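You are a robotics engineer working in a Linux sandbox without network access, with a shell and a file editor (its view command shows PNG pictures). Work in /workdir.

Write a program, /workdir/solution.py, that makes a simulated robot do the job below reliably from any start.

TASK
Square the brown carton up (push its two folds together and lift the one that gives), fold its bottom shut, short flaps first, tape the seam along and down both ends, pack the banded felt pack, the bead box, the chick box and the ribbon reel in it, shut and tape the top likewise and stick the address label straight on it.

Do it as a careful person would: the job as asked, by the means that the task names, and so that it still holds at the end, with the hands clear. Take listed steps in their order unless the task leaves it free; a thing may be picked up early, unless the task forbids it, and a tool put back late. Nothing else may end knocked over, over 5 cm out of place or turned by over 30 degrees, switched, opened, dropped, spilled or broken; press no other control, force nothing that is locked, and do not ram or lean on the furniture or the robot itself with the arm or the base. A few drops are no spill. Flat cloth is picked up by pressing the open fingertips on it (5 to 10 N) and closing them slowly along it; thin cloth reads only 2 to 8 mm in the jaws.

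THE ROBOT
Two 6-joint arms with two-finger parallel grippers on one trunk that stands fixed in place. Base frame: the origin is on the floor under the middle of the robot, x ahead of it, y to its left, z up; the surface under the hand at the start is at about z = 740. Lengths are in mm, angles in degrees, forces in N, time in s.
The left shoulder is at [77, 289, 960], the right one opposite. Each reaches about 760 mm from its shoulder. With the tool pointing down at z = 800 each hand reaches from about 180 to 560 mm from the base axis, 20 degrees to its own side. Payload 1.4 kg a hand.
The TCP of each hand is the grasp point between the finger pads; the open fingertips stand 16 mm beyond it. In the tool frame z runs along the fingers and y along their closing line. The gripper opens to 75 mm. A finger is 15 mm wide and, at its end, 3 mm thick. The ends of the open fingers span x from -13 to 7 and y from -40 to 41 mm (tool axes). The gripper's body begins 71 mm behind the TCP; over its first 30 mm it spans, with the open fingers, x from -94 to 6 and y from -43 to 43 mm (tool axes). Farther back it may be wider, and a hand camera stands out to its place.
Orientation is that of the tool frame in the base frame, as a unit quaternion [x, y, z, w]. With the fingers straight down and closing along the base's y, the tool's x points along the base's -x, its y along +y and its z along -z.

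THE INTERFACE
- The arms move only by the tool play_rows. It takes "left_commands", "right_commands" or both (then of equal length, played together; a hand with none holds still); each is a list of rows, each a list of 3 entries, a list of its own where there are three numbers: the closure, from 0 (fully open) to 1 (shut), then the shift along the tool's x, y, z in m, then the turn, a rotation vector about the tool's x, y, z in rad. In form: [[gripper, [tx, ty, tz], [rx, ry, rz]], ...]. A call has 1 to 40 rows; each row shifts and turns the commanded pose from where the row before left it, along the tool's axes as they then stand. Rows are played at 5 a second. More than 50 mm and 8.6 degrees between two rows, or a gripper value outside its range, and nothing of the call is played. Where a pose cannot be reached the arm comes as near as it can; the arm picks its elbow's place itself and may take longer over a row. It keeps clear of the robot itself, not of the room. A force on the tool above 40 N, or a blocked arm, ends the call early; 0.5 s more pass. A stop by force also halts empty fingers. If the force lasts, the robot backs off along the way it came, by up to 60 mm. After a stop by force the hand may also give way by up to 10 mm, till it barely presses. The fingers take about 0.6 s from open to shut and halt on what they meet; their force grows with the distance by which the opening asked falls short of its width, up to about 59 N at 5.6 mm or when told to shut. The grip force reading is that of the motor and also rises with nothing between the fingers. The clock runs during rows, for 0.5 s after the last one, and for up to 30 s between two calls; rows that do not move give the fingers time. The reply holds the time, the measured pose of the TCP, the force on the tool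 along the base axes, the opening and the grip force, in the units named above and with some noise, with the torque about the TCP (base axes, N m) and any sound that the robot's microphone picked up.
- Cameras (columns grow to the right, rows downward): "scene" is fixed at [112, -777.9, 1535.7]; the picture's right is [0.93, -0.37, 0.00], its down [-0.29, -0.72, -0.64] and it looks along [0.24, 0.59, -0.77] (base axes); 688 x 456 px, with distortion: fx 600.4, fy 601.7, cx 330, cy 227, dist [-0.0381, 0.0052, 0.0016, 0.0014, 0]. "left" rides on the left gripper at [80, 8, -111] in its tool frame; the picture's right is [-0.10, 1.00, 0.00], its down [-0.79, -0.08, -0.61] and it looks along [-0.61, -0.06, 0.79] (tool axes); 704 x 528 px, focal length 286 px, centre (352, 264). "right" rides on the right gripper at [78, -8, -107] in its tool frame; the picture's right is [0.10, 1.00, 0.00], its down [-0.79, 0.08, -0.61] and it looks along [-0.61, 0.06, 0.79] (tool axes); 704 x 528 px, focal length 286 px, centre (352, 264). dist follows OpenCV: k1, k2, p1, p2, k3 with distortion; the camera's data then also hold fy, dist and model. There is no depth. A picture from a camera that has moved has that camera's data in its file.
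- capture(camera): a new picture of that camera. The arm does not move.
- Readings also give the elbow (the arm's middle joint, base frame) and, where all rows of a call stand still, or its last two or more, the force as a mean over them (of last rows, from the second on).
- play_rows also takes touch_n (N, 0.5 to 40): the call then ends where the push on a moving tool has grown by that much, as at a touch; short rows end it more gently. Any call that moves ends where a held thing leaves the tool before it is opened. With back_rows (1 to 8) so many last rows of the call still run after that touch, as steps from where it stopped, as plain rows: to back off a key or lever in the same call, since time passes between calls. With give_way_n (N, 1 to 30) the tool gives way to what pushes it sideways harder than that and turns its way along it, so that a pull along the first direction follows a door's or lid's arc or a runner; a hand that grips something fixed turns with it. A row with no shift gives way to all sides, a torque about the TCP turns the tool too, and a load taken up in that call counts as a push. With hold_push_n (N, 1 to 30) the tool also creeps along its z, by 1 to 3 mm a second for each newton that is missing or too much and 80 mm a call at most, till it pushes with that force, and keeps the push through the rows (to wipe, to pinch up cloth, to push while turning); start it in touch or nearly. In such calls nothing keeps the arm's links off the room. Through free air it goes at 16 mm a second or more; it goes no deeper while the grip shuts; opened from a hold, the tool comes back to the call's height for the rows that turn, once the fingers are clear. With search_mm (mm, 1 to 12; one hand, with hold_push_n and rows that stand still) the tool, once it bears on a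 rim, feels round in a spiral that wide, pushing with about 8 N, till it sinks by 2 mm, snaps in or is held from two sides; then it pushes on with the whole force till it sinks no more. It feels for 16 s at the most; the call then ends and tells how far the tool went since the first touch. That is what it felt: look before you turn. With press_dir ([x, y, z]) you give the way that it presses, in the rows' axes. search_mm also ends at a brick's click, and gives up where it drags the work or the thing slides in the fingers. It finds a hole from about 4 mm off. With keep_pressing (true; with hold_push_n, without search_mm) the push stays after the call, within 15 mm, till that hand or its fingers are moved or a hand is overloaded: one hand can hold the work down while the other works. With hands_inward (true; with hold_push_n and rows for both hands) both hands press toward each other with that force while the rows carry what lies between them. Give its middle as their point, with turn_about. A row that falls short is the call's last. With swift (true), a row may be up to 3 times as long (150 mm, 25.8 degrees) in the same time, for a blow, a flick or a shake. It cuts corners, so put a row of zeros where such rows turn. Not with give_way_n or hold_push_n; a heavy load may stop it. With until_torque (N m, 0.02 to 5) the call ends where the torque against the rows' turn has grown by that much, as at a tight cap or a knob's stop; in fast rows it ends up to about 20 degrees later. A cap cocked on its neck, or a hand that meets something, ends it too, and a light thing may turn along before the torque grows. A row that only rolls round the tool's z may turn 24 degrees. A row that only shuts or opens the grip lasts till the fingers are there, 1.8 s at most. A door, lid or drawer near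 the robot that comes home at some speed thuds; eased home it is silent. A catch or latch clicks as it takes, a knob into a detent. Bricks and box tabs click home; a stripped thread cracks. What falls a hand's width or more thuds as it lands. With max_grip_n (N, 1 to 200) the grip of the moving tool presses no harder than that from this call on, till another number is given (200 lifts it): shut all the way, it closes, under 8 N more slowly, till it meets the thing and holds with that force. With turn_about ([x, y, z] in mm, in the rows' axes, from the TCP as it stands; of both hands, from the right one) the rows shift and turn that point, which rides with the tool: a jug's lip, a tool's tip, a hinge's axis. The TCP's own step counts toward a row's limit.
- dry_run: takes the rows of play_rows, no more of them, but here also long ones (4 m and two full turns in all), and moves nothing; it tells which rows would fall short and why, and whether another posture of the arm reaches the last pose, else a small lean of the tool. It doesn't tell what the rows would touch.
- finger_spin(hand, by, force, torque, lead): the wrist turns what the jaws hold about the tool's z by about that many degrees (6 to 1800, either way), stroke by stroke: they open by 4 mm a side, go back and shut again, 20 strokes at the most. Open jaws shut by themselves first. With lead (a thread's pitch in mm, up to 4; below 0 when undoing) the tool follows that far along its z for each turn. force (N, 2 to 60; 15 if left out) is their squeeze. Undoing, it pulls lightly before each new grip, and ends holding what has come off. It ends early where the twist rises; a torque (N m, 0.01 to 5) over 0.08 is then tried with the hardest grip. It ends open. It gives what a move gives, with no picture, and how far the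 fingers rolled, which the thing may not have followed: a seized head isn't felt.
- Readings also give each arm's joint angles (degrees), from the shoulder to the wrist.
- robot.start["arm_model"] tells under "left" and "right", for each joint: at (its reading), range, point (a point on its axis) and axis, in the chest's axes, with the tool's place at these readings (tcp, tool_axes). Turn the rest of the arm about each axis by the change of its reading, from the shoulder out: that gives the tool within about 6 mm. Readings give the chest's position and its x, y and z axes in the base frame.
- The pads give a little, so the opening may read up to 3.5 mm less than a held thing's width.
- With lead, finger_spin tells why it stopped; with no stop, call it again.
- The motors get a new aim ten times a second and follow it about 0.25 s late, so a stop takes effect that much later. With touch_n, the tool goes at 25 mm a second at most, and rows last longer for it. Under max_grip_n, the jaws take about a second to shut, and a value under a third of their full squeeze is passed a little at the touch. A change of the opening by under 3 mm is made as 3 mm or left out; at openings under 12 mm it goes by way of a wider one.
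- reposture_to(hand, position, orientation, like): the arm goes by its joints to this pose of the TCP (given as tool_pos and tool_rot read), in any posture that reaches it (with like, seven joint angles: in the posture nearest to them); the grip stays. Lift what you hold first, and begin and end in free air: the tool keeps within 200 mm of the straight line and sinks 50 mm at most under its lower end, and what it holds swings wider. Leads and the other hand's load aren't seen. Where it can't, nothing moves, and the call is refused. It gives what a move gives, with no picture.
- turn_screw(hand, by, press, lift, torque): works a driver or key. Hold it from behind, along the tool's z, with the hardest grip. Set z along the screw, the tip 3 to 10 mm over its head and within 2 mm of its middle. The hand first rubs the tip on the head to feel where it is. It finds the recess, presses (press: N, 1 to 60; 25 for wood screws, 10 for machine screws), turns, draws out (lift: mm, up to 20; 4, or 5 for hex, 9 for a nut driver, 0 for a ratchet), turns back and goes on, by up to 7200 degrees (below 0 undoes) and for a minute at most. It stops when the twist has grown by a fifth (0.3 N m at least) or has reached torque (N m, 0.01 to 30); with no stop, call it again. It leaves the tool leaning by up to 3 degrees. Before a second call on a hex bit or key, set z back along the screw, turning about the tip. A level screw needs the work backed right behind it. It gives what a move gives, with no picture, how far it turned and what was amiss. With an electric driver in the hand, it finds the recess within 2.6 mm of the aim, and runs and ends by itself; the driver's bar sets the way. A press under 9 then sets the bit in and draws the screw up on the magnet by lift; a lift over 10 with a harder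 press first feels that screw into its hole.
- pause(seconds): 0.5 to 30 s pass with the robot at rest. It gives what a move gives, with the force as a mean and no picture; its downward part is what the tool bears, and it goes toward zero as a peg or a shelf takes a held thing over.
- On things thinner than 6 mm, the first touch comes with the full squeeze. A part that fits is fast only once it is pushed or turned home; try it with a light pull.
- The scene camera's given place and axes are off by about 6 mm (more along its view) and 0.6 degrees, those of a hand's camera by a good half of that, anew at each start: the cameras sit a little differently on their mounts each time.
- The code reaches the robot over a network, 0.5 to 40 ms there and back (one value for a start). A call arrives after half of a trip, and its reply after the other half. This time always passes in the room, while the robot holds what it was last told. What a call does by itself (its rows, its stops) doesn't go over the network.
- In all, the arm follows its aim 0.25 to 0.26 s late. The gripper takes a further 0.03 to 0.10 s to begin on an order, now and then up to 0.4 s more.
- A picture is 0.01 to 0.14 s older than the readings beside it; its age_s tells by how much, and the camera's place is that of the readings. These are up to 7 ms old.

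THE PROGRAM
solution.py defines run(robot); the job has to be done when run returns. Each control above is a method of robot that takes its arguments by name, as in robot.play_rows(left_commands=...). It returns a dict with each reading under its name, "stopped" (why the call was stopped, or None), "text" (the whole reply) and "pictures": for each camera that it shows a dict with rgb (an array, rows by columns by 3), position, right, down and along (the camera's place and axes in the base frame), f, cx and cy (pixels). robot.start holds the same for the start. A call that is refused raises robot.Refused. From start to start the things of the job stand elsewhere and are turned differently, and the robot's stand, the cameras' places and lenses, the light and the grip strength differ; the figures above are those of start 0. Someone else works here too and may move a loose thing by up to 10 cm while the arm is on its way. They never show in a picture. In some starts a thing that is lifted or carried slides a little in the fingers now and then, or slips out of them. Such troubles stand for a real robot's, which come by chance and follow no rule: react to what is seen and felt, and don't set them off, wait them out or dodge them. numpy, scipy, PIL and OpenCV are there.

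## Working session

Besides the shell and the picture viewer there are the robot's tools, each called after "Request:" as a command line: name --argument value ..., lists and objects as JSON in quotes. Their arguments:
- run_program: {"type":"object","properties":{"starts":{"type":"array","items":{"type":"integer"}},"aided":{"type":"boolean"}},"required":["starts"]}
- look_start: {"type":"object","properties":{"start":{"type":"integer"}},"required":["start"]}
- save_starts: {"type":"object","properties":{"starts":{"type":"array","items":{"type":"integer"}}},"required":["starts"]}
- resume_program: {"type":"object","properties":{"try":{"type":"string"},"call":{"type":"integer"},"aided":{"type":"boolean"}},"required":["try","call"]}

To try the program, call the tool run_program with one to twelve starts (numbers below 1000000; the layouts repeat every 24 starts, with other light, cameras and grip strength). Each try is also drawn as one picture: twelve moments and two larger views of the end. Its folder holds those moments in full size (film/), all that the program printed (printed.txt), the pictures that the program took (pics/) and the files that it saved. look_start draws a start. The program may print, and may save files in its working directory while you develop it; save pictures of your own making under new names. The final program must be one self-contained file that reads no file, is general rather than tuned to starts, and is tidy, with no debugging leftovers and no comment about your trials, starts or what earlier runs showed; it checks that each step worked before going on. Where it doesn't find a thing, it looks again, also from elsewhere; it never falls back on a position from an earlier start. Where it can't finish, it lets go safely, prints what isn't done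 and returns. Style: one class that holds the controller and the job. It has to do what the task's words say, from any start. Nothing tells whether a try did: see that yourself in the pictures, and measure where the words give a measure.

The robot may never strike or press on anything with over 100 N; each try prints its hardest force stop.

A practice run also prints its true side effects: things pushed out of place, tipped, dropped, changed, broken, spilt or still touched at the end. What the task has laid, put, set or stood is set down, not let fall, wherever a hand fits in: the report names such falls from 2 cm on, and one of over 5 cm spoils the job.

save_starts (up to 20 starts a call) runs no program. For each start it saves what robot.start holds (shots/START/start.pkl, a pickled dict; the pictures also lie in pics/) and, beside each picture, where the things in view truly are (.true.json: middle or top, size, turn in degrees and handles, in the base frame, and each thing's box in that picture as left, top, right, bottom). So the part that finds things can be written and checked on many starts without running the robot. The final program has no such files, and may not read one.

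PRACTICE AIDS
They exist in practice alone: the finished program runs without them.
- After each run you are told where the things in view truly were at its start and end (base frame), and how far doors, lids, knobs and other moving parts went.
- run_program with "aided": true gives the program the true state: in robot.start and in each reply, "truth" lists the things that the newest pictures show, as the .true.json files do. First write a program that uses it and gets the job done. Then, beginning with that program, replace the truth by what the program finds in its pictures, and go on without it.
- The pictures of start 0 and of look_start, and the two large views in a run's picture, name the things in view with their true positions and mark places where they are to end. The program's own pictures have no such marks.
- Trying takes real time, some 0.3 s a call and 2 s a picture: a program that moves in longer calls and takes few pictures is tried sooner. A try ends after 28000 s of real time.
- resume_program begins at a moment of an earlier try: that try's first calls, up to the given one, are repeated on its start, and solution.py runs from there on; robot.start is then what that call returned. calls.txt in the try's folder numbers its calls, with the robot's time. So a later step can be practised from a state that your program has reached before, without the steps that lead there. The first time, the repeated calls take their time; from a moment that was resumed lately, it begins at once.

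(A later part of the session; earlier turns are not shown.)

```bash
cd /workdir; cat > /tmp/t12.py <<'E'
import sys; sys.path.insert(0,'/workdir')
from x3 import *
I=[]
for r,k,c in ((132,42,640),(132,42,680),(132,43,574)):
    D=pickle.load(open('/workdir/runs/%d_start%d/v%03d.pkl'%(r,k,c),'rb')); I.append(D['pic']['rgb'][...,::-1])
cv2.imwrite('/workdir/v/o.png',cv2.resize(np.hstack(I),None,fx=.75,fy=.75))
E
python3 /tmp/t12.py; sed -n 1,112p src/28_sight.py
```

```text
# What the coloured things look like: hue and saturation, from and to.
COLOURS = {"carton": (22, 40, 0.27, 0.8), "gun": (-10, 12, 0.42, 1), "felt pack": (312, 348, 0.2, 0.6),
           "bead box": (205, 222, 0.4, 1), "chick box": (40, 60, 0.5, 1), "ribbon reel": (115, 160, 0.3, 1)}
FEEDER, LABEL, LABEL_PLACE = vec(59.5, 54.2, 35.6), vec(38, 57, 0.1), vec(0, -30, 75)
# The panels of the flat carton: middle, slope, half length and half width.
FLAT = ((0, 0, 1.9, 0, 112, 48), (0, 0, 1.9, 0, 106.5, 124.4), (-36, 0, 7.9, 2, 76, 45), (-35, 0, 7.9, 2, 71.3, 121.2),
        (151, 0, 10.6, 0, 111, 48), (150, 0, 10.6, 0, 106.7, 124.4), (186, 0, 4.4, 2, 76, 45), (185, 0, 4.4, 2, 71.3, 121.2))
OPEN_TIPS = np.array([(5.5, -39.1, 15), (5.5, 39.1, 15)], float)
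TURNS = {"flat carton": range(-180, 0, 10), "gun": range(-180, 180, 8), "feeder": range(-130, -49, 10), "ribbon reel": (0,),
         **dict.fromkeys(("felt pack", "bead box", "chick box"), range(0, 180, 15))}
FAIR_MATCH, GOOD_MATCH, SURE_MATCH = 0.5, 0.8, 0.93
SHIFTS = [70 * heading(deg) for deg in range(0, 360, 60)] + [25 * Z, -25 * Z]
GATES = (24, 16, 10, 6, 4, 2.5, 1.5, 1.5)
CAMERA, SIGHT = vec(80, 0, -111), unit(vec(-0.3, 0, 1))
MAP_STEP = 4.0
MAP = np.stack(np.meshgrid(np.arange(60, 760, MAP_STEP), np.arange(-740, 460, MAP_STEP), TABLE, indexing="ij"), -1)[:, :, 0]

# How far the errors of an arm (joints, base, camera's place, camera's turn) may lie from none, and from the calibrated ones.
UNKNOWN = vec(0.6, 0.6, 0.7, 3, 2, 2.5, 12, 4, 5, 4, 3, 5, 0.3, 0.3, 0.3)
SLACK = np.repeat([0.3, 2, 0.01, 0.01], [6, 3, 3, 3])

# Joint angles from which the hands look over the table, and which together show the errors of the joints.
SURVEY = {"left": ((22, 0, 108, 78, 87, 22), (1, 25, 78, 76, 78, 1), (14, 35, 72, 52, 90, 14), (29, 15, 125, 11, 40, 106),
                   (37, 49, 42, 75, 38, -12), (64, 52, 45, 68, 112, -41), (52, 32, 96, 6, 107, -71),
                   (22, 12, 121, 30, 37, -97), (58, -20, 156, -11, 102, -46)),
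          "right": ((0, -4, 112, 79, 90, 0), (-32, 37, 64, 78, 82, -33), (-31, 19, 101, 67, 43, -85),
                    (7, -29, 165, -7, 106, -88), (66, 26, 109, 77, 138, -83), (31, 34, 64, 78, 83, 31),
                    (64, -5, 123, 42, 126, 89), (-22, 34, 97, 63, 44, 80), (-17, -76, 139, 64, 86, -39))}


def placed(blocks, centre, axes):
    return [(centre + axes @ middle, axes @ own, half) for middle, own, half in blocks]


def disc(centre, radius, half_height):
    return [(centre, turn(Z, deg), vec(1.017 * radius * cos(15), 1.017 * radius * sin(15), half_height)) for deg in range(0, 180, 30)]


def panels(skew, upper, lower):
    """Blocks for the walls and flaps of a carton, about its middle; the flaps' angles come in the order of FLAPS."""
    across, blocks = heading(90 - skew), []
    for (axis, sign), up, down in zip(FLAPS.values(), upper, lower):
        out = sign * (np.cross(across, Z), Y)[axis]
        middle = sign * (HALF_LENGTH * X, HALF_WIDTH * across)[axis] + out * CARD / 2
        half, height = ((HALF_WIDTH, SHORT_CREASE), (HALF_LENGTH, HALF_HEIGHT))[axis]
        blocks.append((middle, frame(Z, out), vec(CARD / 2, half, height)))
        for end, deg in ((1, up), (-1, down)):
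            way = end * cos(deg) * Z - sin(deg) * out
            blocks.append((middle + end * height * Z + way * FLAP / 2, frame(way, cos(deg) * out + end * sin(deg) * Z),
                           vec(CARD / 2, half - 3.3, FLAP / 2)))
    return blocks


def looks(name):
    """Blocks for the coloured parts of a thing that keeps its shape, about the point on the table that tells its place."""
    if name == "gun":
        return disc(ROLL + (GUN_HEIGHT + 23.5) * Z, 36.8, 3) + [(vec(-227.3, 31, GUN_HEIGHT), np.eye(3), vec(65.3, 10, 15.6))]
    if name == "flat carton":
        return [(vec(*middle), turn(Y, -slope), vec(half_length, half_width, 1.9)) for *middle, slope, half_length, half_width in FLAT]
    if name == "felt pack":
        return [(vec(37.5 * side, 0, 24.2), np.eye(3), vec(17.5, 26.1, 2)) for side in (1, -1)]
    half = GOODS.get(name, FEEDER)
    return disc(half[2] * Z, half[0] - 2, half[2] + 0.6) if half[0] == half[1] else [(half[2] * Z, np.eye(3), half)]


def on_table(place):
    """The pose that belongs to x, y and a turn."""
    return vec(*place[:2], TABLE), turn(Z, place[2])


def table_corner(top):
    """The table's near left corner in a map of its top; walls look like it, so its edges are taken where the floor shows."""
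    near = 100 - int(np.median(np.cumprod(top[100::-1, 110:200], 0).sum(0))) + 1
    left = 160 + int(np.median(np.cumprod(top[near + 8:near + 35, 160:], 1).sum(1))) - 1
    return MAP[near, left, :2]


def rigid_model(name, place, spread=(30, 30, 20)):
    """What fit needs to know of a thing that keeps its shape."""
    blocks = looks(name)
    return dict(colour=name.replace("flat ", ""), shape=lambda p: placed(blocks, *on_table(p)), guess=vec(*place), spread=vec(*spread))


def footprint(block):
    """A level block drawn out up and down without end."""
    centre, axes, half = block
    return centre, axes, np.where(np.abs(axes[2]) > 0.9, 2000, half)


def spots(block):
    """Points spread over a level block."""
    centre, axes, half = block
    x, y = combinations(np.linspace(-1, 1, 7), np.linspace(-1, 1, 5))
    return centre + times(x * half[0], axes[:, 0]) + times(y * half[1], axes[:, 1])


def patch(place, first, last, half_width):
    """A piece of the table and all above it, from first to last along the heading of a place."""
    origin, axes = on_table(place)
    return origin + axes[:, 0] * (first + last) / 2, axes, vec((last - first) / 2, half_width, 2000)


def between(start, goal, share, pivot=HALF_WIDTH * X):
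    """The place of a thing on its way to another, as it turns about a point of its own: the flat carton's middle."""
    first, last = (place[:2] + (turn(Z, place[2]) @ pivot)[:2] for place in (start, goal))
    azimuth = start[2] + share * (goal[2] - start[2])
    return vec(*first + share * (last - first) - (turn(Z, azimuth) @ pivot)[:2], azimuth)


def bulk(name, place):
```

View /workdir/v/o.png

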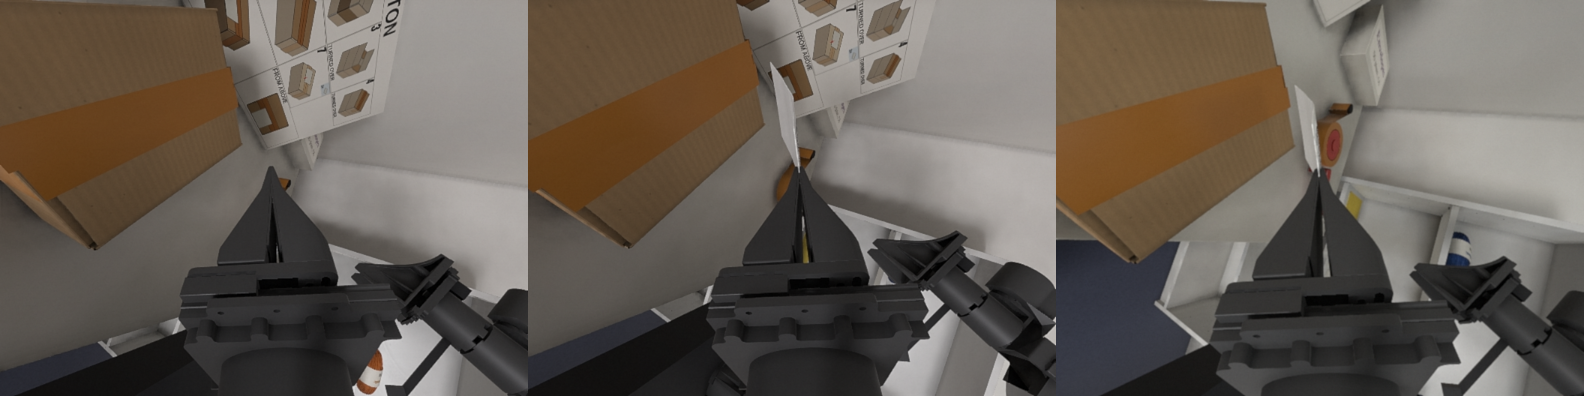

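```bash
cd /workdir; cat > /tmp/insp.py <<'E'
import sys,glob,cv2,numpy as np
r=int(sys.argv[1]); I=[]
for d in sorted(glob.glob('/workdir/runs/%03d_start*'%r)):
    im=cv2.imread(d+'/i.png')
    if im is None: continue
    o=np.zeros((400,2112,3),np.uint8); o[:,:im.shape[1]]=im[:400]; o=cv2.resize(o,None,fx=.42,fy=.42,interpolation=cv2.INTER_AREA); cv2.putText(o,d.split('start')[1],(5,25),0,.8,(0,255,255),2); I.append(o)
if len(I)%2: I.append(0*I[0])
cv2.imwrite('/workdir/v/o.png',np.vstack([np.hstack(I[i:i+2]) for i in range(0,len(I),2)]))
E
python3 /tmp/insp.py 132; python3 /tmp/seam.py 132 | cut -c1-32 | paste - - - -
```

```text
25 179 B r.r......r.r.. rrrrrr x	25 512 T Sr.......r.... rrrrrr x	26 243 B rrr......r.... rrrrrr x	26 593 T Sr.......r.r.. rrrrrr x
27 210 B r.r......r.r.. rrrrrr x	27 570 T rr.r.......... rrrrrr x	28 175 B r.r.....r..r.. rrrrrr x	28 505 T Sr.......r.r.. rrrrrr x
28 590 T Srr......r.r.. rrrrrr x	32 302 B .r......r..... rrrrrr x	32 613 T .r.......r.r.. rrrrrr x	34 261 B .r.......r.... rrrrrr x
34 563 T rr.......r.r.. rrrrrr x	36 230 B rrr.....r..... rrrrrr x	39 234 B rrr......r.r.. rrrrrr x	39 566 T .r.......r.r.. rrrrrr x
42 230 B rrr......r.... rrrrrr x	42 587 T Srr......r.r.. rrrrrr x	43 211 B rr.......r.... rrrrrr x	43 522 T S.r......r.r.. rrrrrr x
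45 202 B rr.r.......... rrrrrr x	45 509 T rr.......r.r.. rrrrrr x	46 268 B rrr......r.r.. rrrrrr x	46 563 T .rr......r.r.. rrrrrr x[ WARN:0@0.121] global loadsave.cpp:275 findDecoder imread_('/workdir/runs/132_start36/i.png'): can't open/read file: check file path/integrity
```

View /workdir/v/o.png

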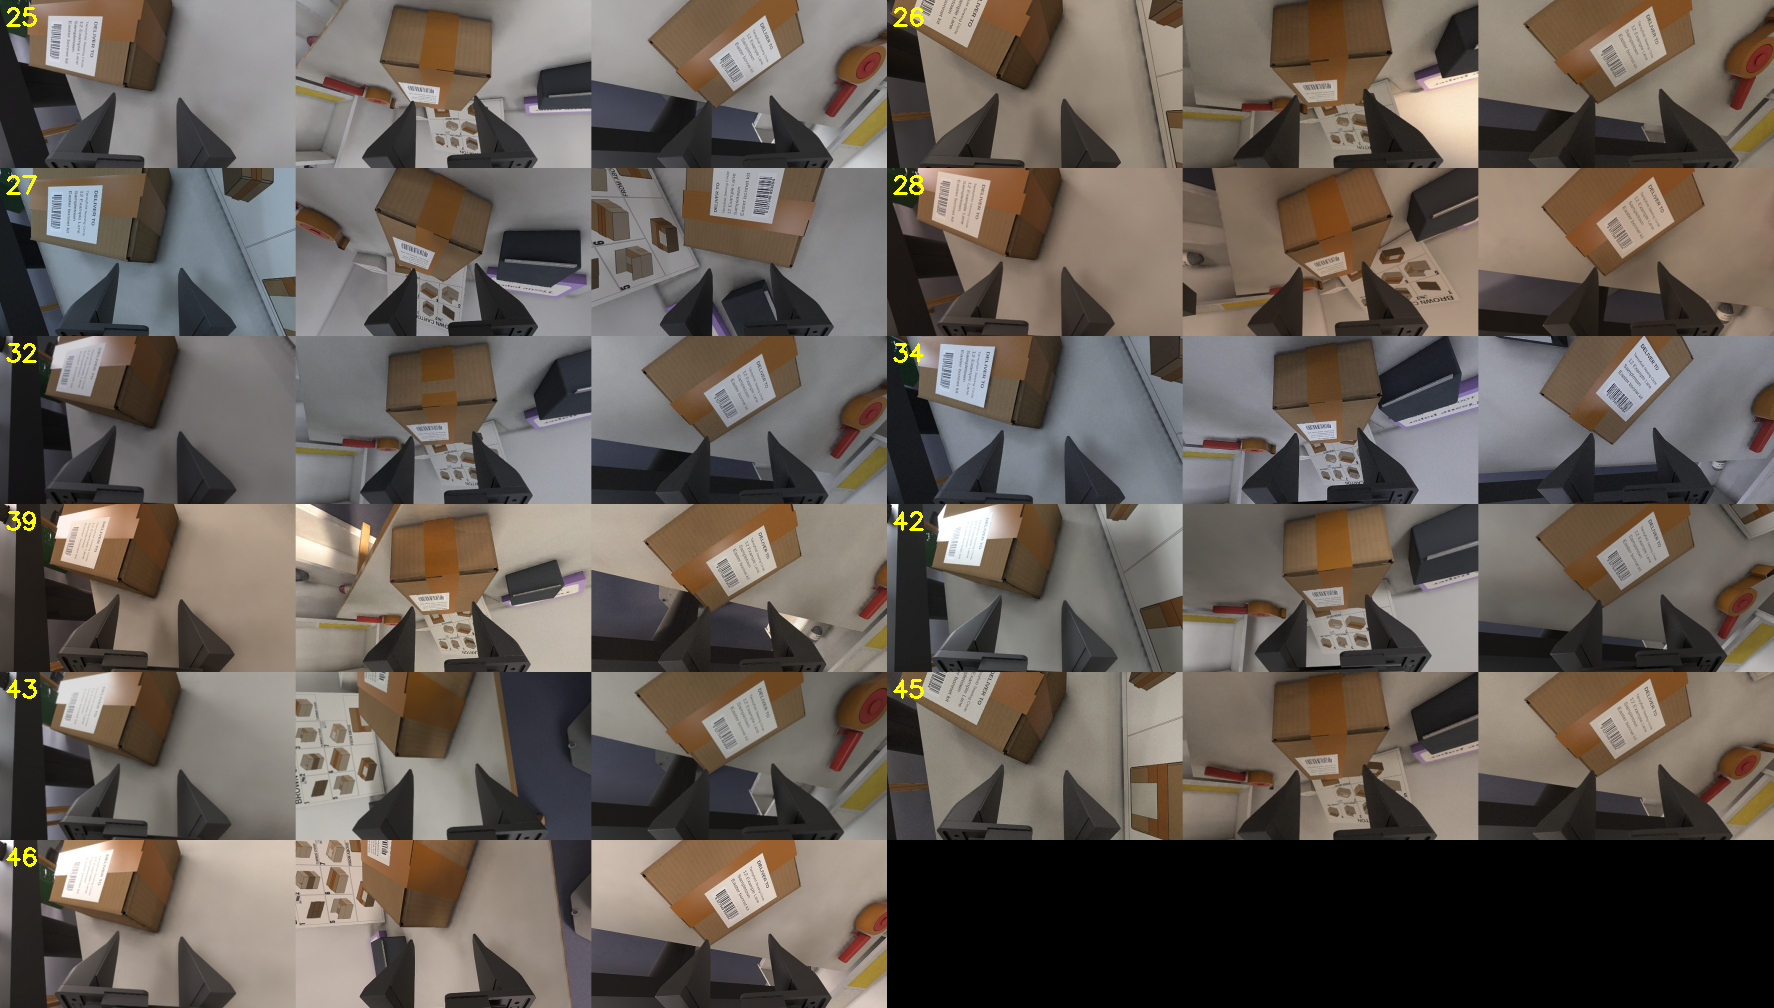

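```bash
cd /workdir; python3 - <<'E'
import cv2
im=cv2.imread('/workdir/runs/132_start32/i.png'); cv2.imwrite('/workdir/v/o.png',cv2.resize(im[0:300,850:1250],None,fx=2.5,fy=2.5))
E
python3 tp.py 132 32 618 634 | cut -c1-120; python3 tp.py 132 25 517 532 | cut -c1-120
```

```text
618 1101 roller [93 -2 58] tau-51 lean-1 F [1 -0 -3] m28 L [398 -339 244] [0 -0 0] w21.8 rip 
619 1105 roller [93 -1 58] tau-51 lean-1 F [0 -0 -3] m28 L [-2 -58 95] [-0 0 -0] w21.8  
620 1109 roller [93 -1 58] tau-51 lean-1 F [0 -0 -3] m28 L [6 -57 43] [-0 0 -13] w21.8  
621 1110 roller [98 1 59] tau-52 lean-0 F [1 -0 -2] m29 L [5 -57 43] [-0 0 -13] w21.8  
622 1111 roller [103 2 61] tau-52 lean-0 F [1 -0 1] m31 L [6 -57 43] [-0 0 -13] w21.8  
623 1112 roller [123 -2 57] tau-51 lean-1 F [1 -0 5] m33 L [6 -57 43] [-0 0 -13] w21.8  
624 1113 roller [132 -1 48] tau-51 lean-1 F [1 -1 5] m33 L [5 -57 43] [-0 0 -13] w21.8  
625 1114 roller [122 1 45] tau-52 lean0 F [-1 -2 4] m32 L [5 -57 43] [-0 0 -13] w21.8  
626 1116 roller [121 2 42] tau-52 lean0 F [-5 -3 2] m31 L [5 -57 43] [-0 0 -13] w21.8 rip 
627 1117 roller [121 0 26] tau-52 lean-0 F [-5 -4 2] m29 L [5 -57 43] [-0 0 -13] w21.8  
628 1118 roller [122 -2 14] tau-52 lean-1 F [-4 -3 3] m26 L [5 -57 43] [-0 0 -13] w21.8  
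629 1119 roller [122 -2 -3] tau-52 lean-1 F [-3 -2 4] m21 L [5 -57 43] [-0 0 -13] w21.8  
630 1121 roller [121 -1 -1] tau-45 lean0 F [-2 -1 3] m27 L [5 -57 43] [-0 0 -13] w21.8  
631 1122 roller [122 1 -0] tau-38 lean0 F [-4 -3 1] m25 L [5 -57 43] [-0 0 -13] w21.8 snap 
632 1125 roller [149 -6 -5] tau-37 lean-2 F [-1 -2 3] m28 L [5 -57 43] [-0 0 -13] w21.8  
633 1126 roller [174 -1 37] tau-39 lean-1 F [-1 -1 4] m36 L [5 -57 43] [-0 0 -13] w21.8  
634 1129 roller [174 -1 37] tau-39 lean-1 F [-1 -1 4] m36 L [7 -55 87] [1 -1 1] w21.8  
517 905 roller [88 2 62] tau-52 lean0 F [3 2 -3] m23 L [358 -372 245] [0 1 1] w21.8 rip 
518 908 roller [89 3 62] tau-52 lean0 F [3 2 -3] m23 L [1 -54 93] [1 0 0] w21.8  
519 912 roller [89 2 62] tau-52 lean0 F [4 2 -3] m23 L [7 -56 44] [0 -0 -13] w21.8  
520 913 roller [99 2 62] tau-52 lean-0 F [3 1 -3] m24 L [6 -56 44] [0 -0 -13] w21.8 rip 
521 915 roller [106 1 61] tau-52 lean-0 F [3 1 1] m25 L [6 -56 44] [0 -0 -13] w21.8  
522 916 roller [125 1 55] tau-51 lean-1 F [2 2 5] m27 L [7 -56 44] [0 -0 -13] w21.8  
523 917 roller [130 2 47] tau-52 lean0 F [2 1 5] m27 L [7 -56 44] [0 -0 -13] w21.8  
524 918 roller [127 -2 46] tau-52 lean-1 F [-1 0 4] m25 L [6 -56 44] [0 -0 -13] w21.8  
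525 920 roller [125 -2 44] tau-52 lean-1 F [-5 -1 2] m24 L [6 -56 44] [0 -0 -13] w21.8 rip 
526 921 roller [126 -2 28] tau-52 lean-1 F [-4 -1 3] m23 L [6 -56 44] [0 -0 -13] w21.8 rip 
527 922 roller [126 -2 14] tau-52 lean-1 F [-3 0 3] m23 L [6 -56 44] [0 -0 -13] w21.8  
528 923 roller [125 -1 -0] tau-52 lean-0 F [-4 0 3] m22 L [6 -56 44] [0 -0 -13] w21.8 rip, snap, rip 
529 924 roller [126 1 -2] tau-44 lean1 F [-2 0 3] m21 L [6 -56 44] [0 -0 -13] w21.8  
530 926 roller [127 1 -1] tau-38 lean0 F [-3 0 3] m21 L [6 -56 44] [0 -0 -13] w21.8 snap 
531 928 roller [137 8 -8] tau-40 lean1 F [1 0 5] m22 L [6 -56 44] [0 -0 -13] w21.8  
532 929 roller [171 -1 38] tau-40 lean-0 F [2 3 7] m30 L [6 -56 44] [0 -0 -13] w21.8  
```

View /workdir/v/o.png

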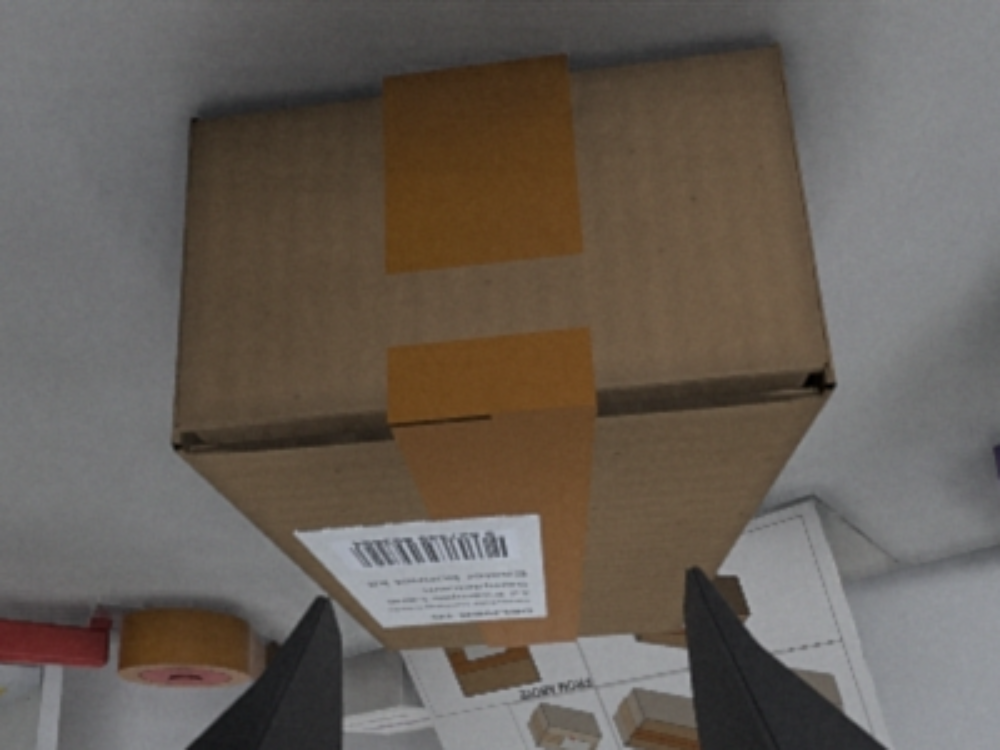

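```bash
cd /workdir; cat tp.py; cat /tmp/seam.py; cat src/25_gun.py
```

```text
"tp.py RUN START first last : roller and left tip, call by call"
import sys; sys.path.insert(0,'/workdir')
from x3 import *
r,k,a,b=map(int,sys.argv[1:5])
for c in range(a,b+1):
    try: st=load_state(r,c,k)
    except Exception as e: continue
    g=Dev(None,None,at=1); g.__dict__.update(st)
    if c==a: C,B=g.box; B=B*A(-1,-1,1)
    p,R=g.pose('right',None,g.gun_in_hand[0]); G=B.T@R@g.gun_in_hand[1]
    l=g.pose('left',None,TIP)[0]; rd=g.reading
    print(c,'%.0f'%rd['t'],'roller',f0(B.T@(p-C)),'tau%.0f'%arctan(G[0,0],-G[2,0]),'lean%.0f'%arctan(G[1,0],-G[2,0]),'F',f0(B.T@g.push('right',g.gun_in_hand[0])),'m%.0f'%margin(g.aim['right']),'L',f0(B.T@(l-C)),f0(B.T@g.push('left',TIP)),'w%.1f'%rd['right_grip_width'],rd.get('heard') or '',(rd.get('stopped') or '')[:40])
import sys; sys.path.insert(0,'/workdir')
from x3 import *
g=Dev(None,None,at=1)
for d in sorted(glob.glob('/workdir/runs/%s_start*'%sys.argv[1])):
    rows=[]
    for c in sorted(int(os.path.basename(f)[:-3]) for f in glob.glob(d+'/state/*.pk')):
        st=pickle.load(open(d+'/state/%d.pk'%c,'rb'))
        if not st['held']['right'] or st['held']['right'][0]!='gun' or st['box'] is None: rows.append(None); continue
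        g.__dict__.update(st); C,B=g.box; B=B*A(-1,-1,1); p,R=g.pose('right',None,g.gun_in_hand[0]); G=B.T@R@g.gun_in_hand[1]
        h=g.reading.get('heard') or ''
        rows.append((c,B.T@(p-C),arctan(G[0,0],-G[2,0]),B.T@g.push('right',g.gun_in_hand[0]),'S' if 'snap' in h else 'r' if 'rip' in h else '.',C[2]))
    for i in range(14,len(rows)-6):
        a=rows[i]; W=rows[i-14:i+6]
        if all(W) and -65<a[1][0]<-35 and abs(a[1][2]-60)<12 and rows[i-1][1][0]<-70:
            print(d[-2:],a[0],'B' if a[5]>830 else 'T',''.join(r[4] for r in W[:14]),''.join(r[4] for r in W[14:]),'x',f0([r[1][0] for r in W[13:]]),'z',f0([r[1][2] for r in W[13:18]]),'y',f0([r[1][1] for r in W[13:18]]),'Fx',f1([r[3][0] for r in W[14:19]]),'Fz',f1([r[3][2] for r in W[14:18]]))


# The tape gun, in axes that start at its roller: x to its nose, y to the side of its roll, z up as it lies.
ROLLER, GUN_HEIGHT, GUN_WEIGHT = 12.0, 29.0, 3.3
ON_WALL, ON_TOP = OUTSIDE[0] + ROLLER, HALF_HEIGHT + CARD / 2 + ROLLER
ROLL, GUN_MASS, GUN_GIVE = vec(-102, 58, 0), vec(-120, 60, -10), vec(1.1, 0, 0.3)
GUN_BALLS = np.array([(0, 0, z, ROLLER) for z in (-14, 0, 14)]
                     + [(ROLL[0] + 39 * cos(a), ROLL[1] + 39 * sin(a), z, 14) for a in range(0, 360, 30) for z in (-12, 12)]
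                     + [(x, 32, 0, 16) for x in (-175, -210, -245, -280)]
                     + [(x, y, -26, 3) for x, y in ((-25, 0), (-55, 3), (-90, 5), (-125, 12), (-160, 15), (-25, 25), (-160, 70))])
TAPING_GRIP = vec(-178, 32, -7), frame(vec(sin(15), 0, -cos(15)), X)


def gun_blocks(gun):
    origin, axes = gun
    return {**{f"gun roll {number}": block for number, block in enumerate(disc(origin + axes @ ROLL, 53, GUN_HEIGHT))},
            "gun nose": (origin + axes @ vec(-72, 22, 0), axes, vec(86, 36, GUN_HEIGHT)),
            "gun handle": (origin + axes @ vec(-228, 32, 0), axes, vec(68, 10, 16))}


def lying_gun(place):
    return vec(*place[:2], TABLE + GUN_HEIGHT), turn(Z, place[2])


def rolling(tilt):
    """The axes of the gun as it rolls along x; at no tilt its nose points down."""
    nose, side = vec(sin(tilt), 0, -cos(tilt)), vec(-cos(tilt), 0, -sin(tilt))
    return np.column_stack([nose, side, np.cross(nose, side)])


def hold_knot(box, height, force, blocks):
    """A knot at which the open fingertips press both long flaps down."""
    centre, axes = box
    tilt, side, swivel = combinations(range(-50, 51, 10), (1, -1), (-20, 0, 20))
    tool = turn(Z, swivel) @ frame(times(sin(tilt), axes[:, 0]) - times(cos(tilt), Z), times(side, axes[:, 0]))
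    return dict(place=centre + times(HALF_HEIGHT + CARD / 2 + height + 7.5 * np.abs(tool[:, 2, 0]), Z), axes=tool,
                force=-force * Z, blocks=blocks, dislike=(tilt / 40) ** 2 + (swivel / 20) ** 2)
```

```bash
cd /workdir; cat > /tmp/wall.py <<'E'
import sys; sys.path.insert(0,'/workdir')
from x3 import *
g=Dev(None,None,at=1)
for run in sys.argv[1:]:
  for d in sorted(glob.glob('/workdir/runs/%s_start*'%run)):
    rows=[]
    for c in sorted(int(os.path.basename(f)[:-3]) for f in glob.glob(d+'/state/*.pk')):
        st=pickle.load(open(d+'/state/%d.pk'%c,'rb'))
        if not st['held']['right'] or st['held']['right'][0]!='gun' or st['box'] is None: rows.append(None); continue
        g.__dict__.update(st); C,B=g.box; B=B*A(-1,-1,1); p,R=g.pose('right',None,g.gun_in_hand[0]); G=B.T@R@g.gun_in_hand[1]
        h=g.reading.get('heard') or ''; T=g.T; t=T.get('brown carton inside') or T.get('brown carton'); u=T.get('red tape gun')
        yaw=((t['yaw']-arctan(B[1,0],B[0,0])+90)%180-90) if t else np.nan
        gy=((u['yaw']-arctan(B[1,0],B[0,0])+90)%180-90) if u else np.nan
        rows.append((c,B.T@(p-C),arctan(G[0,0],-G[2,0]),B.T@g.push('right',g.gun_in_hand[0]),'S' if 'snap' in h else 'r' if 'rip' in h else '.',C[2],yaw,gy,arctan(G[0,2],abs(G[1,2]))))
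    for i in range(4,len(rows)-3):
        a=rows[i]; W=rows[i-4:i+3]
        if all(W) and a[1][0]>105 and a[1][2]<6 and 6<=rows[i-1][1][2]<21:
            print(run,d[-2:],a[0],'B' if a[5]>830 else 'T',''.join(r[4] for r in W[:5]),''.join(r[4] for r in W[5:]),'x',f0([r[1][0] for r in W[1:5]]),'Fx',f1([r[3][0] for r in W[2:4]]),'Fy %.0f'%W[3][3][1],'yaw %.0f gun %.0f rd %.0f'%W[3][6:9])
E
python3 /tmp/wall.py 127 132
```

```text
127 24 219 B .rr.r .S x [120 121 121 122] Fx [-5.6 -4.2] Fy -1 yaw -1 gun 3 rd -0
127 24 528 T .rrrS .S x [120 121 121 121] Fx [-3.9 -3.4] Fy 2 yaw -0 gun 3 rd -0
127 29 208 B .r... .S x [119 119 119 120] Fx [-4.8 -3.7] Fy -1 yaw 0 gun 5 rd -0
127 29 281 B .rr.r .S x [117 117 117 117] Fx [-3.3 -3.6] Fy 1 yaw -1 gun 2 rd -0
127 30 288 B .rr.r .S x [119 119 120 120] Fx [-3.8 -4.0] Fy -0 yaw -1 gun 2 rd -0
127 30 663 T .r... .S x [121 122 122 122] Fx [-3.3 -3.0] Fy 1 yaw -1 gun 3 rd -0
127 30 795 T .r.rS .S x [118 119 120 120] Fx [-4.1 -3.9] Fy -1 yaw 0 gun 2 rd -1
127 31 233 B .r.rr .S x [119 120 120 120] Fx [-4.4 -3.4] Fy -1 yaw -1 gun 3 rd -0
127 31 556 T .rr.S .S x [117 118 118 117] Fx [-4.2 -2.5] Fy 2 yaw 2 gun 3 rd -0
127 33 199 B .rr.r .S x [121 121 122 122] Fx [-4.4 -4.1] Fy -1 yaw -0 gun 2 rd 0
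127 33 494 T .rr.S .S x [118 119 119 119] Fx [-3.9 -3.7] Fy 0 yaw -0 gun 1 rd 0
127 35 243 B .rr.r .S x [118 119 119 119] Fx [-4.0 -3.7] Fy 0 yaw -1 gun 1 rd 0
127 35 533 T .rrrS .S x [118 119 119 120] Fx [-4.0 -3.5] Fy 1 yaw -2 gun 1 rd -0
127 37 209 B r.r.. .S x [114 110 109 110] Fx [-3.7 -3.7] Fy 1 yaw 3 gun 1 rd 0
127 37 573 T .rr.S .S x [120 120 121 120] Fx [-3.4 -3.2] Fy 1 yaw -1 gun 1 rd -0
127 38 240 B .rr.r .S x [117 116 117 117] Fx [-4.7 -4.1] Fy -0 yaw -2 gun 2 rd -0
127 38 537 T .rr.S .S x [120 121 122 122] Fx [-3.9 -3.5] Fy -1 yaw -1 gun 2 rd -1
127 40 286 B .r... .S x [118 119 119 119] Fx [-4.5 -3.9] Fy -1 yaw -0 gun 3 rd -1
127 40 361 B .rr.r .S x [118 119 119 119] Fx [-4.2 -3.8] Fy -1 yaw -1 gun 7 rd -1
127 40 448 B .rr.r .S x [114 113 113 113] Fx [-4.6 -3.9] Fy 0 yaw 1 gun 3 rd -0
127 41 253 B .rr.r .S x [122 122 122 123] Fx [-4.2 -4.7] Fy -1 yaw -0 gun -0 rd 0
127 41 574 T .r..S .S x [121 122 123 122] Fx [-2.4 -1.8] Fy 1 yaw -1 gun 1 rd -1
127 76 195 B .rr.r .S x [120 119 119 119] Fx [-3.4 -3.8] Fy 1 yaw 0 gun 2 rd 0
127 76 491 T .rr.S .S x [122 122 122 122] Fx [-3.1 -2.9] Fy 2 yaw -1 gun 2 rd 0
127 80 233 B .rr.r .S x [120 121 121 121] Fx [-3.6 -2.3] Fy -0 yaw -1 gun 2 rd -1
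127 80 556 T .rr.S .S x [120 121 121 122] Fx [-3.9 -3.2] Fy -0 yaw -0 gun 2 rd -0
132 25 195 B .rr.r .S x [124 123 124 124] Fx [-3.8 -3.5] Fy 1 yaw -1 gun 0 rd -0
132 25 528 T .rr.S .S x [125 126 126 125] Fx [-4.0 -3.1] Fy 0 yaw -1 gun 0 rd -1
132 26 259 B .rr.r .S x [119 117 117 117] Fx [-4.7 -5.0] Fy -1 yaw 1 gun 0 rd 0
132 26 609 T .rr.S .S x [120 120 121 120] Fx [-3.8 -3.4] Fy 1 yaw -2 gun 0 rd -0
132 27 227 B r.r.r .S x [116 116 117 117] Fx [-3.2 -2.4] Fy 1 yaw 0 gun 3 rd -0
132 27 587 T .rr.S .S x [121 122 119 113] Fx [-3.3 -2.6] Fy 1 yaw -0 gun 2 rd 0
132 28 191 B .rr.r .S x [122 122 122 122] Fx [-3.4 -3.5] Fy 1 yaw -1 gun 2 rd 0
132 28 521 T .rr.S .S x [121 121 121 121] Fx [-4.0 -4.1] Fy 1 yaw -1 gun 2 rd 0
132 28 606 T .rr.S .S x [119 120 120 116] Fx [-4.7 -4.4] Fy 1 yaw -1 gun 2 rd 0
132 32 318 B r.... .S x [117 118 118 119] Fx [-3.6 -3.1] Fy -1 yaw -1 gun 2 rd -1
132 32 629 T .r... .S x [121 121 122 122] Fx [-4.6 -3.6] Fy -3 yaw -2 gun 2 rd -1
132 34 277 B .r... .S x [122 123 122 122] Fx [-3.0 -2.9] Fy 1 yaw 1 gun 1 rd -0
132 34 580 T .rr.S .S x [119 119 120 120] Fx [-3.5 -2.8] Fy 1 yaw -1 gun 1 rd -0
132 36 246 B r.r.r .S x [117 116 117 117] Fx [-6.4 -4.6] Fy -1 yaw 2 gun 1 rd 0
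132 39 251 B .rr.r .S x [123 123 121 118] Fx [-3.5 -3.3] Fy 1 yaw -0 gun 1 rd 0
132 39 582 T .r.rS .S x [121 122 122 122] Fx [-3.0 -2.6] Fy 0 yaw -0 gun 1 rd -1
132 42 247 B .r.rr .S x [115 114 114 115] Fx [-4.6 -3.5] Fy -0 yaw 1 gun 2 rd -0
132 42 604 T .rr.S .S x [117 117 118 118] Fx [-4.5 -3.9] Fy 0 yaw -0 gun 2 rd -0
132 43 227 B .rr.r .S x [122 122 122 121] Fx [-4.9 -4.1] Fy -0 yaw -1 gun 0 rd 0
132 43 538 T .rr.S .S x [124 124 124 125] Fx [-3.5 -3.2] Fy -0 yaw -1 gun 0 rd -0
132 45 525 T .rr.S .S x [120 120 120 120] Fx [-3.7 -4.0] Fy -1 yaw -1 gun 2 rd -1
132 46 284 B .rr.r .S x [118 119 119 119] Fx [-5.5 -4.8] Fy -2 yaw -1 gun 1 rd 0
132 46 579 T .rr.. .S x [120 121 122 122] Fx [-5.9 -5.1] Fy -4 yaw -1 gun 1 rd -0
```

```bash
cd /workdir; cat > /tmp/ends.py <<'E'
import sys; sys.path.insert(0,'/workdir')
from x3 import *
g=Dev(None,None,at=1); I=[]
def after(run,k,call):
    d='/workdir/runs/%d_start%d'%(run,k); vs=sorted(int(os.path.basename(f)[1:-4]) for f in glob.glob(d+'/v*.pkl')); ss=sorted(int(os.path.basename(f)[:-3]) for f in glob.glob(d+'/state/*.pk'))
    vs=[v for v in vs if v>call][:2]; g.__dict__.update(pickle.load(open(d+'/state/%d.pk'%min(s for s in ss if s>vs[-1]),'rb'))); V=[]
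    for c in vs:
        D=pickle.load(open(d+'/v%03d.pkl'%c,'rb')); V.append((View(D['hand'],D['q'],D['pic'],g.white[D['hand']]),D['pic']['rgb']))
    return V
if __name__=='__main__':
  for a in sys.argv[1:]:
    run,k,call=map(int,a.split(':')); row=[]
    for v,rgb in after(run,k,call):
        im=cv2.resize(rgb[:400,100:620,::-1],None,fx=.85,fy=.85); cv2.putText(im,a+v.hand[0],(5,25),0,.7,(0,255,255),2); row.append(im)
    I.append(np.hstack(row))
  cv2.imwrite('/workdir/v/o.png',np.vstack([np.hstack(I[i:i+2]) for i in range(0,len(I),2)]))
E
python3 /tmp/ends.py 132:32:318 132:34:277 127:37:209 132:25:195 132:32:629 132:46:579
```

```text
(no output)
```

View /workdir/v/o.png

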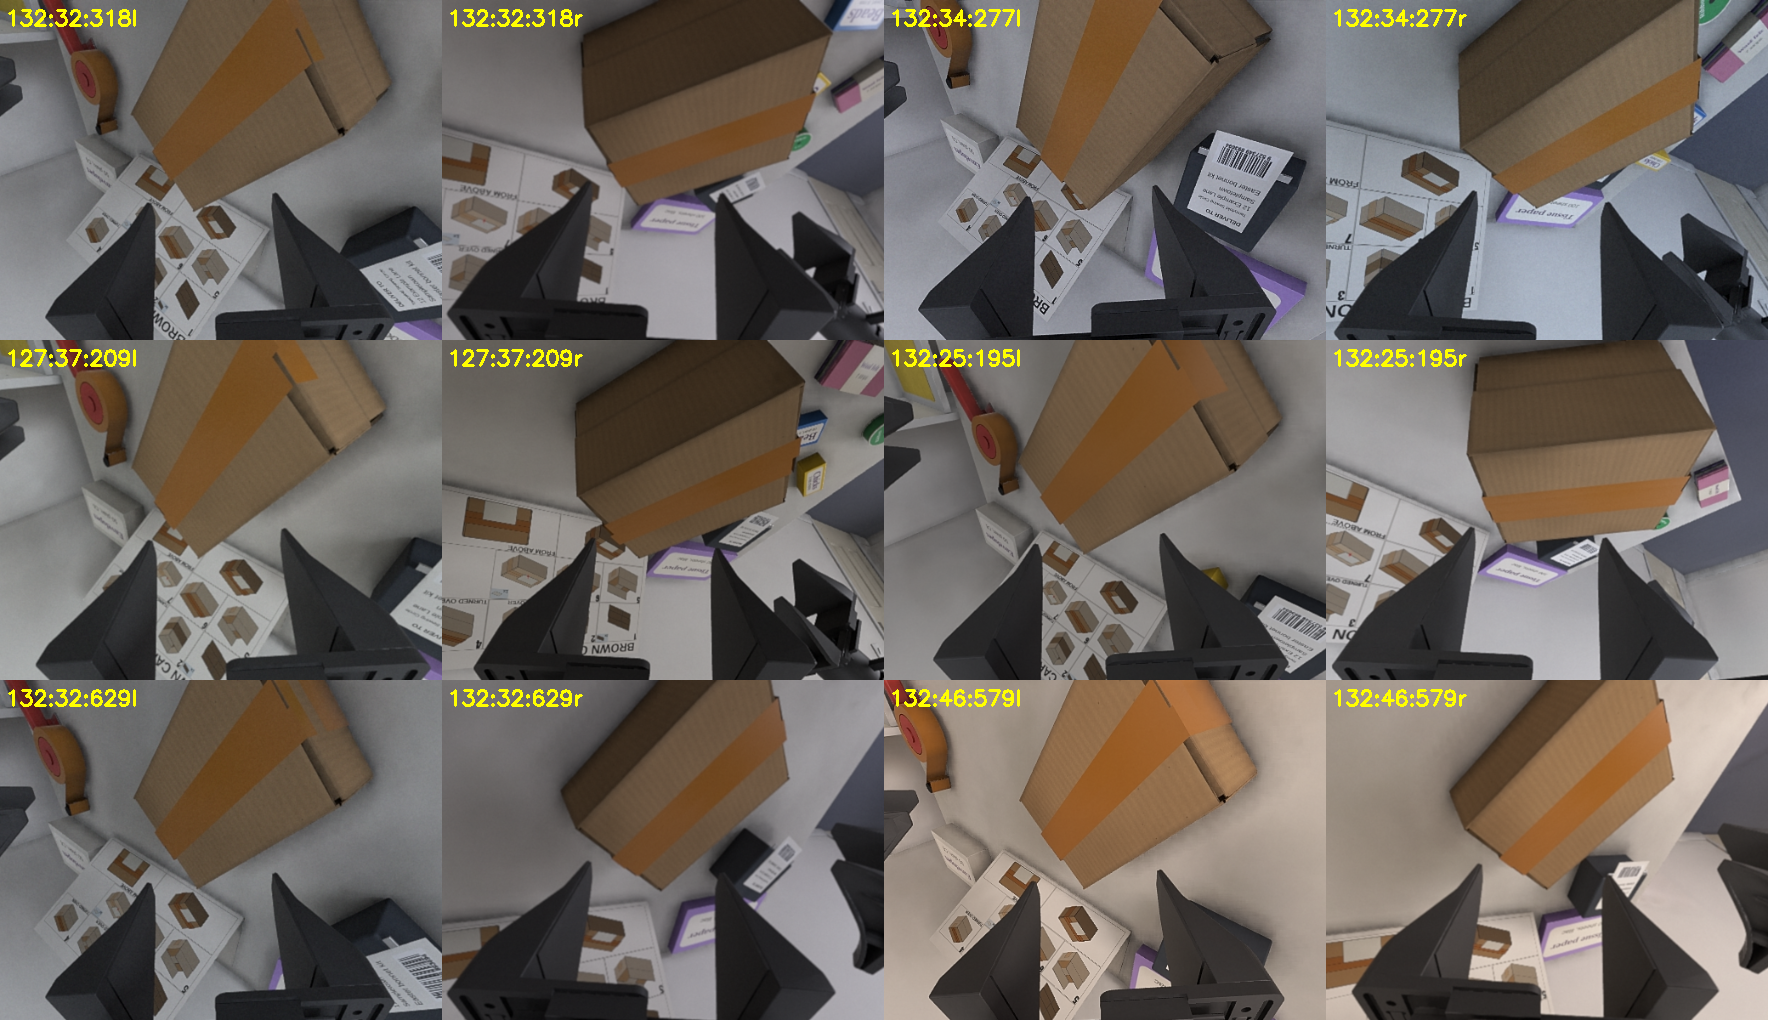

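```bash
cd /workdir; python3 tp.py 132 34 266 280 | cut -c1-110; python3 tp.py 132 32 307 320 | cut -c1-110; cat > solution.py <<'E'
import sys; sys.path.insert(0,'/workdir')
from x3 import *
@guarded
def run(robot):
    g=Dev(robot,None,at=(132,276,34)); g.attempt=1
    lane=g.new_lane(); c,B=lane['box']; lane['force']=vec(-5.5,0,2); lane['shift']=vec(-3,0,0); lane['heard']=['rip']
    def r(h,p=5.5,y=0):
        lane['shift'][1]=y; g.roll(lane,ON_WALL,h,-52,-X,p); g.say(h,p,y,'at',f1(B.T@(g.pose('right',None,g.gun_in_hand[0])[0]-c)),f1(lane['force']),g.reading['heard'])
    r(12,5.5,5); r(10,5.5,5); r(10,9,5); r(10,5.5,-4); r(22); r(32); r(40); r(27); r(14); r(-1)
E
./fk.sh 2>&1 | tail -2
```

```text
266 520 roller [88 1 58] tau-52 lean0 F [3 1 -4] m24 L [337 -436 161] [0 1 0] w21.9 rip 
267 523 roller [88 1 58] tau-52 lean0 F [3 1 -4] m24 L [-0 -57 97] [-0 1 -1] w21.9  
268 527 roller [89 1 58] tau-52 lean0 F [3 1 -4] m24 L [6 -59 40] [0 -0 -13] w21.9  
269 528 roller [94 2 58] tau-53 lean0 F [4 2 -2] m24 L [6 -59 40] [0 -0 -13] w21.9  
270 529 roller [99 1 59] tau-53 lean-0 F [6 4 2] m26 L [6 -59 40] [0 -0 -13] w21.9 rip 
271 530 roller [113 4 60] tau-53 lean1 F [3 3 3] m27 L [6 -59 40] [0 -0 -13] w21.9  
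272 531 roller [125 3 48] tau-53 lean1 F [2 2 4] m26 L [6 -59 40] [0 -0 -13] w21.9  
273 532 roller [123 4 40] tau-52 lean1 F [-2 -1 3] m24 L [6 -59 40] [0 -0 -13] w21.9  
274 533 roller [122 1 36] tau-52 lean0 F [-5 -2 3] m23 L [6 -59 40] [0 -0 -13] w21.9 rip 
275 534 roller [123 -0 23] tau-52 lean-0 F [-3 -0 4] m21 L [6 -59 40] [0 -0 -13] w21.9  
276 536 roller [122 -1 13] tau-52 lean-0 F [-3 1 5] m19 L [6 -59 40] [0 -0 -13] w21.9  
277 537 roller [122 -0 -1] tau-52 lean-0 F [-4 0 5] m16 L [6 -59 40] [0 -0 -13] w21.9  
278 538 roller [122 2 -6] tau-45 lean0 F [-1 2 6] m19 L [6 -59 40] [0 -0 -13] w21.9  
279 540 roller [123 1 -5] tau-38 lean0 F [-2 2 6] m22 L [5 -59 40] [0 -0 -13] w21.9 snap 
280 542 roller [125 6 0] tau-41 lean2 F [0 0 5] m22 L [6 -59 40] [0 -0 -13] w21.9  
307 574 roller [85 1 56] tau-53 lean-0 F [2 1 -3] m36 L [415 -343 171] [-0 -0 -1] w21.8 rip 
308 577 roller [85 2 56] tau-53 lean-0 F [2 1 -3] m36 L [-1 -52 96] [-0 0 -0] w21.8  
309 581 roller [85 1 56] tau-53 lean-0 F [2 1 -3] m36 L [2 -56 43] [1 -0 -13] w21.8  
310 582 roller [92 0 56] tau-53 lean-0 F [4 3 -1] m38 L [2 -55 43] [1 -0 -13] w21.8 rip 
311 583 roller [103 1 57] tau-53 lean-0 F [3 2 0] m39 L [2 -55 43] [1 -0 -13] w21.8  
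312 584 roller [117 3 51] tau-52 lean-0 F [2 1 5] m40 L [2 -55 43] [1 -0 -13] w21.8  
313 585 roller [128 1 46] tau-52 lean-0 F [1 -0 4] m38 L [2 -55 43] [1 -0 -13] w21.8  
314 586 roller [118 3 43] tau-53 lean1 F [-0 -1 3] m37 L [2 -55 43] [1 -0 -13] w21.8 rip 
315 588 roller [117 3 38] tau-53 lean0 F [-4 -2 3] m36 L [2 -55 43] [1 -0 -13] w21.8  
316 589 roller [118 -1 24] tau-52 lean-0 F [-4 -2 3] m36 L [2 -56 43] [1 -0 -13] w21.8  
317 590 roller [118 -1 11] tau-52 lean-0 F [-3 -1 3] m34 L [2 -56 43] [1 -0 -13] w21.8  
318 591 roller [119 -1 -6] tau-52 lean-0 F [-3 -1 4] m32 L [2 -56 43] [1 -0 -13] w21.8  
319 593 roller [119 2 -7] tau-45 lean0 F [-1 -0 4] m33 L [2 -56 43] [1 -0 -13] w21.8  
320 594 roller [119 1 -6] tau-38 lean0 F [-2 -0 4] m33 L [2 -56 43] [1 -0 -13] w21.8 snap 
285 545.0 14 5.5 0 at [78.6 23.9 41.1] [0.0 0.0 0.0] None
286 546.1 -1 5.5 0 at [78.6 24.1 25.6] [0.0 0.0 0.0] None
```

Request:
resume_program --try "132_start34" --call 276 --aided true

```text
start 34: the program ran to its end; ended at 547 s after 10 calls; force stops 0; side effects: post carton back bottom is still touched; post gun is still touched; picture: runs/133_start34/film.png
truly, at the start (base frame, mm): brown carton middle [374.0, -277.0, 742.0], turned -98.0 degrees; banded felt pack middle [258.0, 103.0, 753.0], turned -178.0 degrees; brown carton inside top [333.0, -271.0, 818.0], turned -98.0 degrees; bead box middle [517.0, -132.0, 754.0], turned 26.0 degrees; chick box middle [393.0, -88.0, 757.0], turned -112.0 degrees; ribbon reel middle [366.0, 30.0, 752.0], turned -42.0 degrees; address label middle [488.0, 5.0, 815.0], turned -90.0 degrees; brown carton left wall middle [379.0, -242.0, 748.0], turned to 2.0 degrees (shut 90.0, open 0.0); brown carton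 left bottom flap middle [297.0, -231.0, 748.0], turned to 0.0 degrees (shut 90.0, open 0.0); brown carton front bottom flap middle [289.0, -265.0, 742.0], turned to 0.0 degrees (shut 90.0, open 0.0); brown carton left top flap middle [461.0, -253.0, 748.0], turned to 0.0 degrees (shut 90.0, open 0.0); brown carton back wall middle [354.0, -425.0, 751.0], turned to 178.0 degrees (shut 90.0, open 0.0); brown carton back bottom flap middle [269.0, -414.0, 751.0], turned to 0.0 degrees (shut 90.0, open 0.0); brown carton front top flap middle [460.0, -288.0, 742.0], turned to 0.0 degrees (shut 90.0, open 0.0); brown carton back top flap middle [440.0, -437.0, 751.0], turned to 0.0 degrees (shut 90.0, open 0.0); label feeder middle [514.0, 5.0, 777.0], turned -90.0 degrees
truly, at the end (base frame, mm): banded felt pack middle [258.0, 103.0, 753.0], turned -178.0 degrees; brown carton inside top [435.0, -157.0, 906.0], turned -21.0 degrees; bead box middle [382.0, 136.0, 754.0], turned 89.0 degrees; chick box middle [485.0, 166.0, 757.0], turned -91.0 degrees; ribbon reel middle [261.0, -12.0, 752.0], turned -116.0 degrees; address label middle [488.0, 5.0, 815.0], turned -90.0 degrees; brown carton back bottom flap middle [451.0, -122.0, 912.0], turned to 90.4 degrees (shut 90.0, open 0.0); brown carton back wall middle [464.0, -86.0, 864.0], turned to 90.7 degrees (shut 90.0, open 0.0); red tape gun middle [256.0, -44.0, 988.0], turned -31.0 degrees; brown carton left bottom flap middle [367.0, -132.0, 906.0], turned to 92.8 degrees (shut 90.0, open 0.0); brown carton front bottom flap middle [422.0, -194.0, 912.0], turned to 90.5 degrees (shut 90.0, open 0.0); brown carton left wall middle [331.0, -118.0, 864.0], turned to 89.3 degrees (shut 90.0, open 0.0); brown carton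 back top flap middle [464.0, -87.0, 778.0], turned to 1.4 degrees (shut 90.0, open 0.0); label feeder middle [514.0, 5.0, 777.0], turned -90.0 degrees; brown carton left top flap middle [331.0, -118.0, 781.0], turned to -0.0 degrees (shut 90.0, open 0.0); brown carton front top flap middle [408.0, -229.0, 778.0], turned to 0.3 degrees (shut 90.0, open 0.0)
truly, parts that move: brown carton left wall turns from 90 (shut) to 0 (open) degrees: 2 at the start, 2 to 135 on the way, 89.3 at the end; brown carton left bottom flap turns from 90 (shut) to 0 (open) degrees: 0 at the start, -1.7 to 151 on the way, 92.8 at the end; brown carton front bottom flap turns from 90 (shut) to 0 (open) degrees: 0 at the start, -1.5 to 90.5 on the way, 90.5 at the end; brown carton left top flap turns from 90 (shut) to 0 (open) degrees: 0 at the start, 0 to 0 on the way, -0 at the end; brown carton back wall turns from 90 (shut) to 0 (open) degrees: 178 at the start, 45 to 178 on the way, 90.7 at the end; brown carton back bottom flap turns from 90 (shut) to 0 (open) degrees: 0 at the start, -16.7 to 90.5 on the way, 90.4 at the end; brown carton front top flap turns from 90 (shut) to 0 (open) degrees: 0 at the start, -1.5 to 4 on the way, 0.3 at the end; brown carton back top flap turns from 90 (shut) to 0 (open) degrees: 0 at the start, 0 to 2.4 on the way, 1.4 at the end
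```

```bash
cd /workdir; cat runs/133_start34/log.txt | tail -14
```

```text
277 536.8 12 5.5 5 at [117.8 2.6 15.4] [-6.4 -0.7 1.0] None
278 537.7 10 5.5 5 at [118.5 2.1 13.6] [-5.6 -0.7 0.5] None
279 539.1 10 9 5 at [99.1 16.9 13.5] [-7.0 -0.2 0.9] None
280 540.4 10 5.5 -4 at [100.4 5.1 6.4] [-4.7 -0.3 1.5] None
281 541.5 22 5.5 0 at [100.3 5.7 19.5] [-3.5 1.5 3.4] None
282 542.6 32 5.5 0 at [98.9 7.1 32.7] [-4.4 1.7 3.6] None
283 543.6 40 5.5 0 at [98.6 7.5 42.0] [-5.1 1.1 3.3] None
284 544.7 27 5.5 0 at [99.8 3.2 36.8] [-6.6 -0.9 1.3] None
285 546.0 14 5.5 0 at [100.7 1.9 20.7] [-5.0 -1.0 0.5] None
286 547.4 -1 5.5 0 at [100.7 2.8 2.4] [-4.1 -0.1 0.7] None
```

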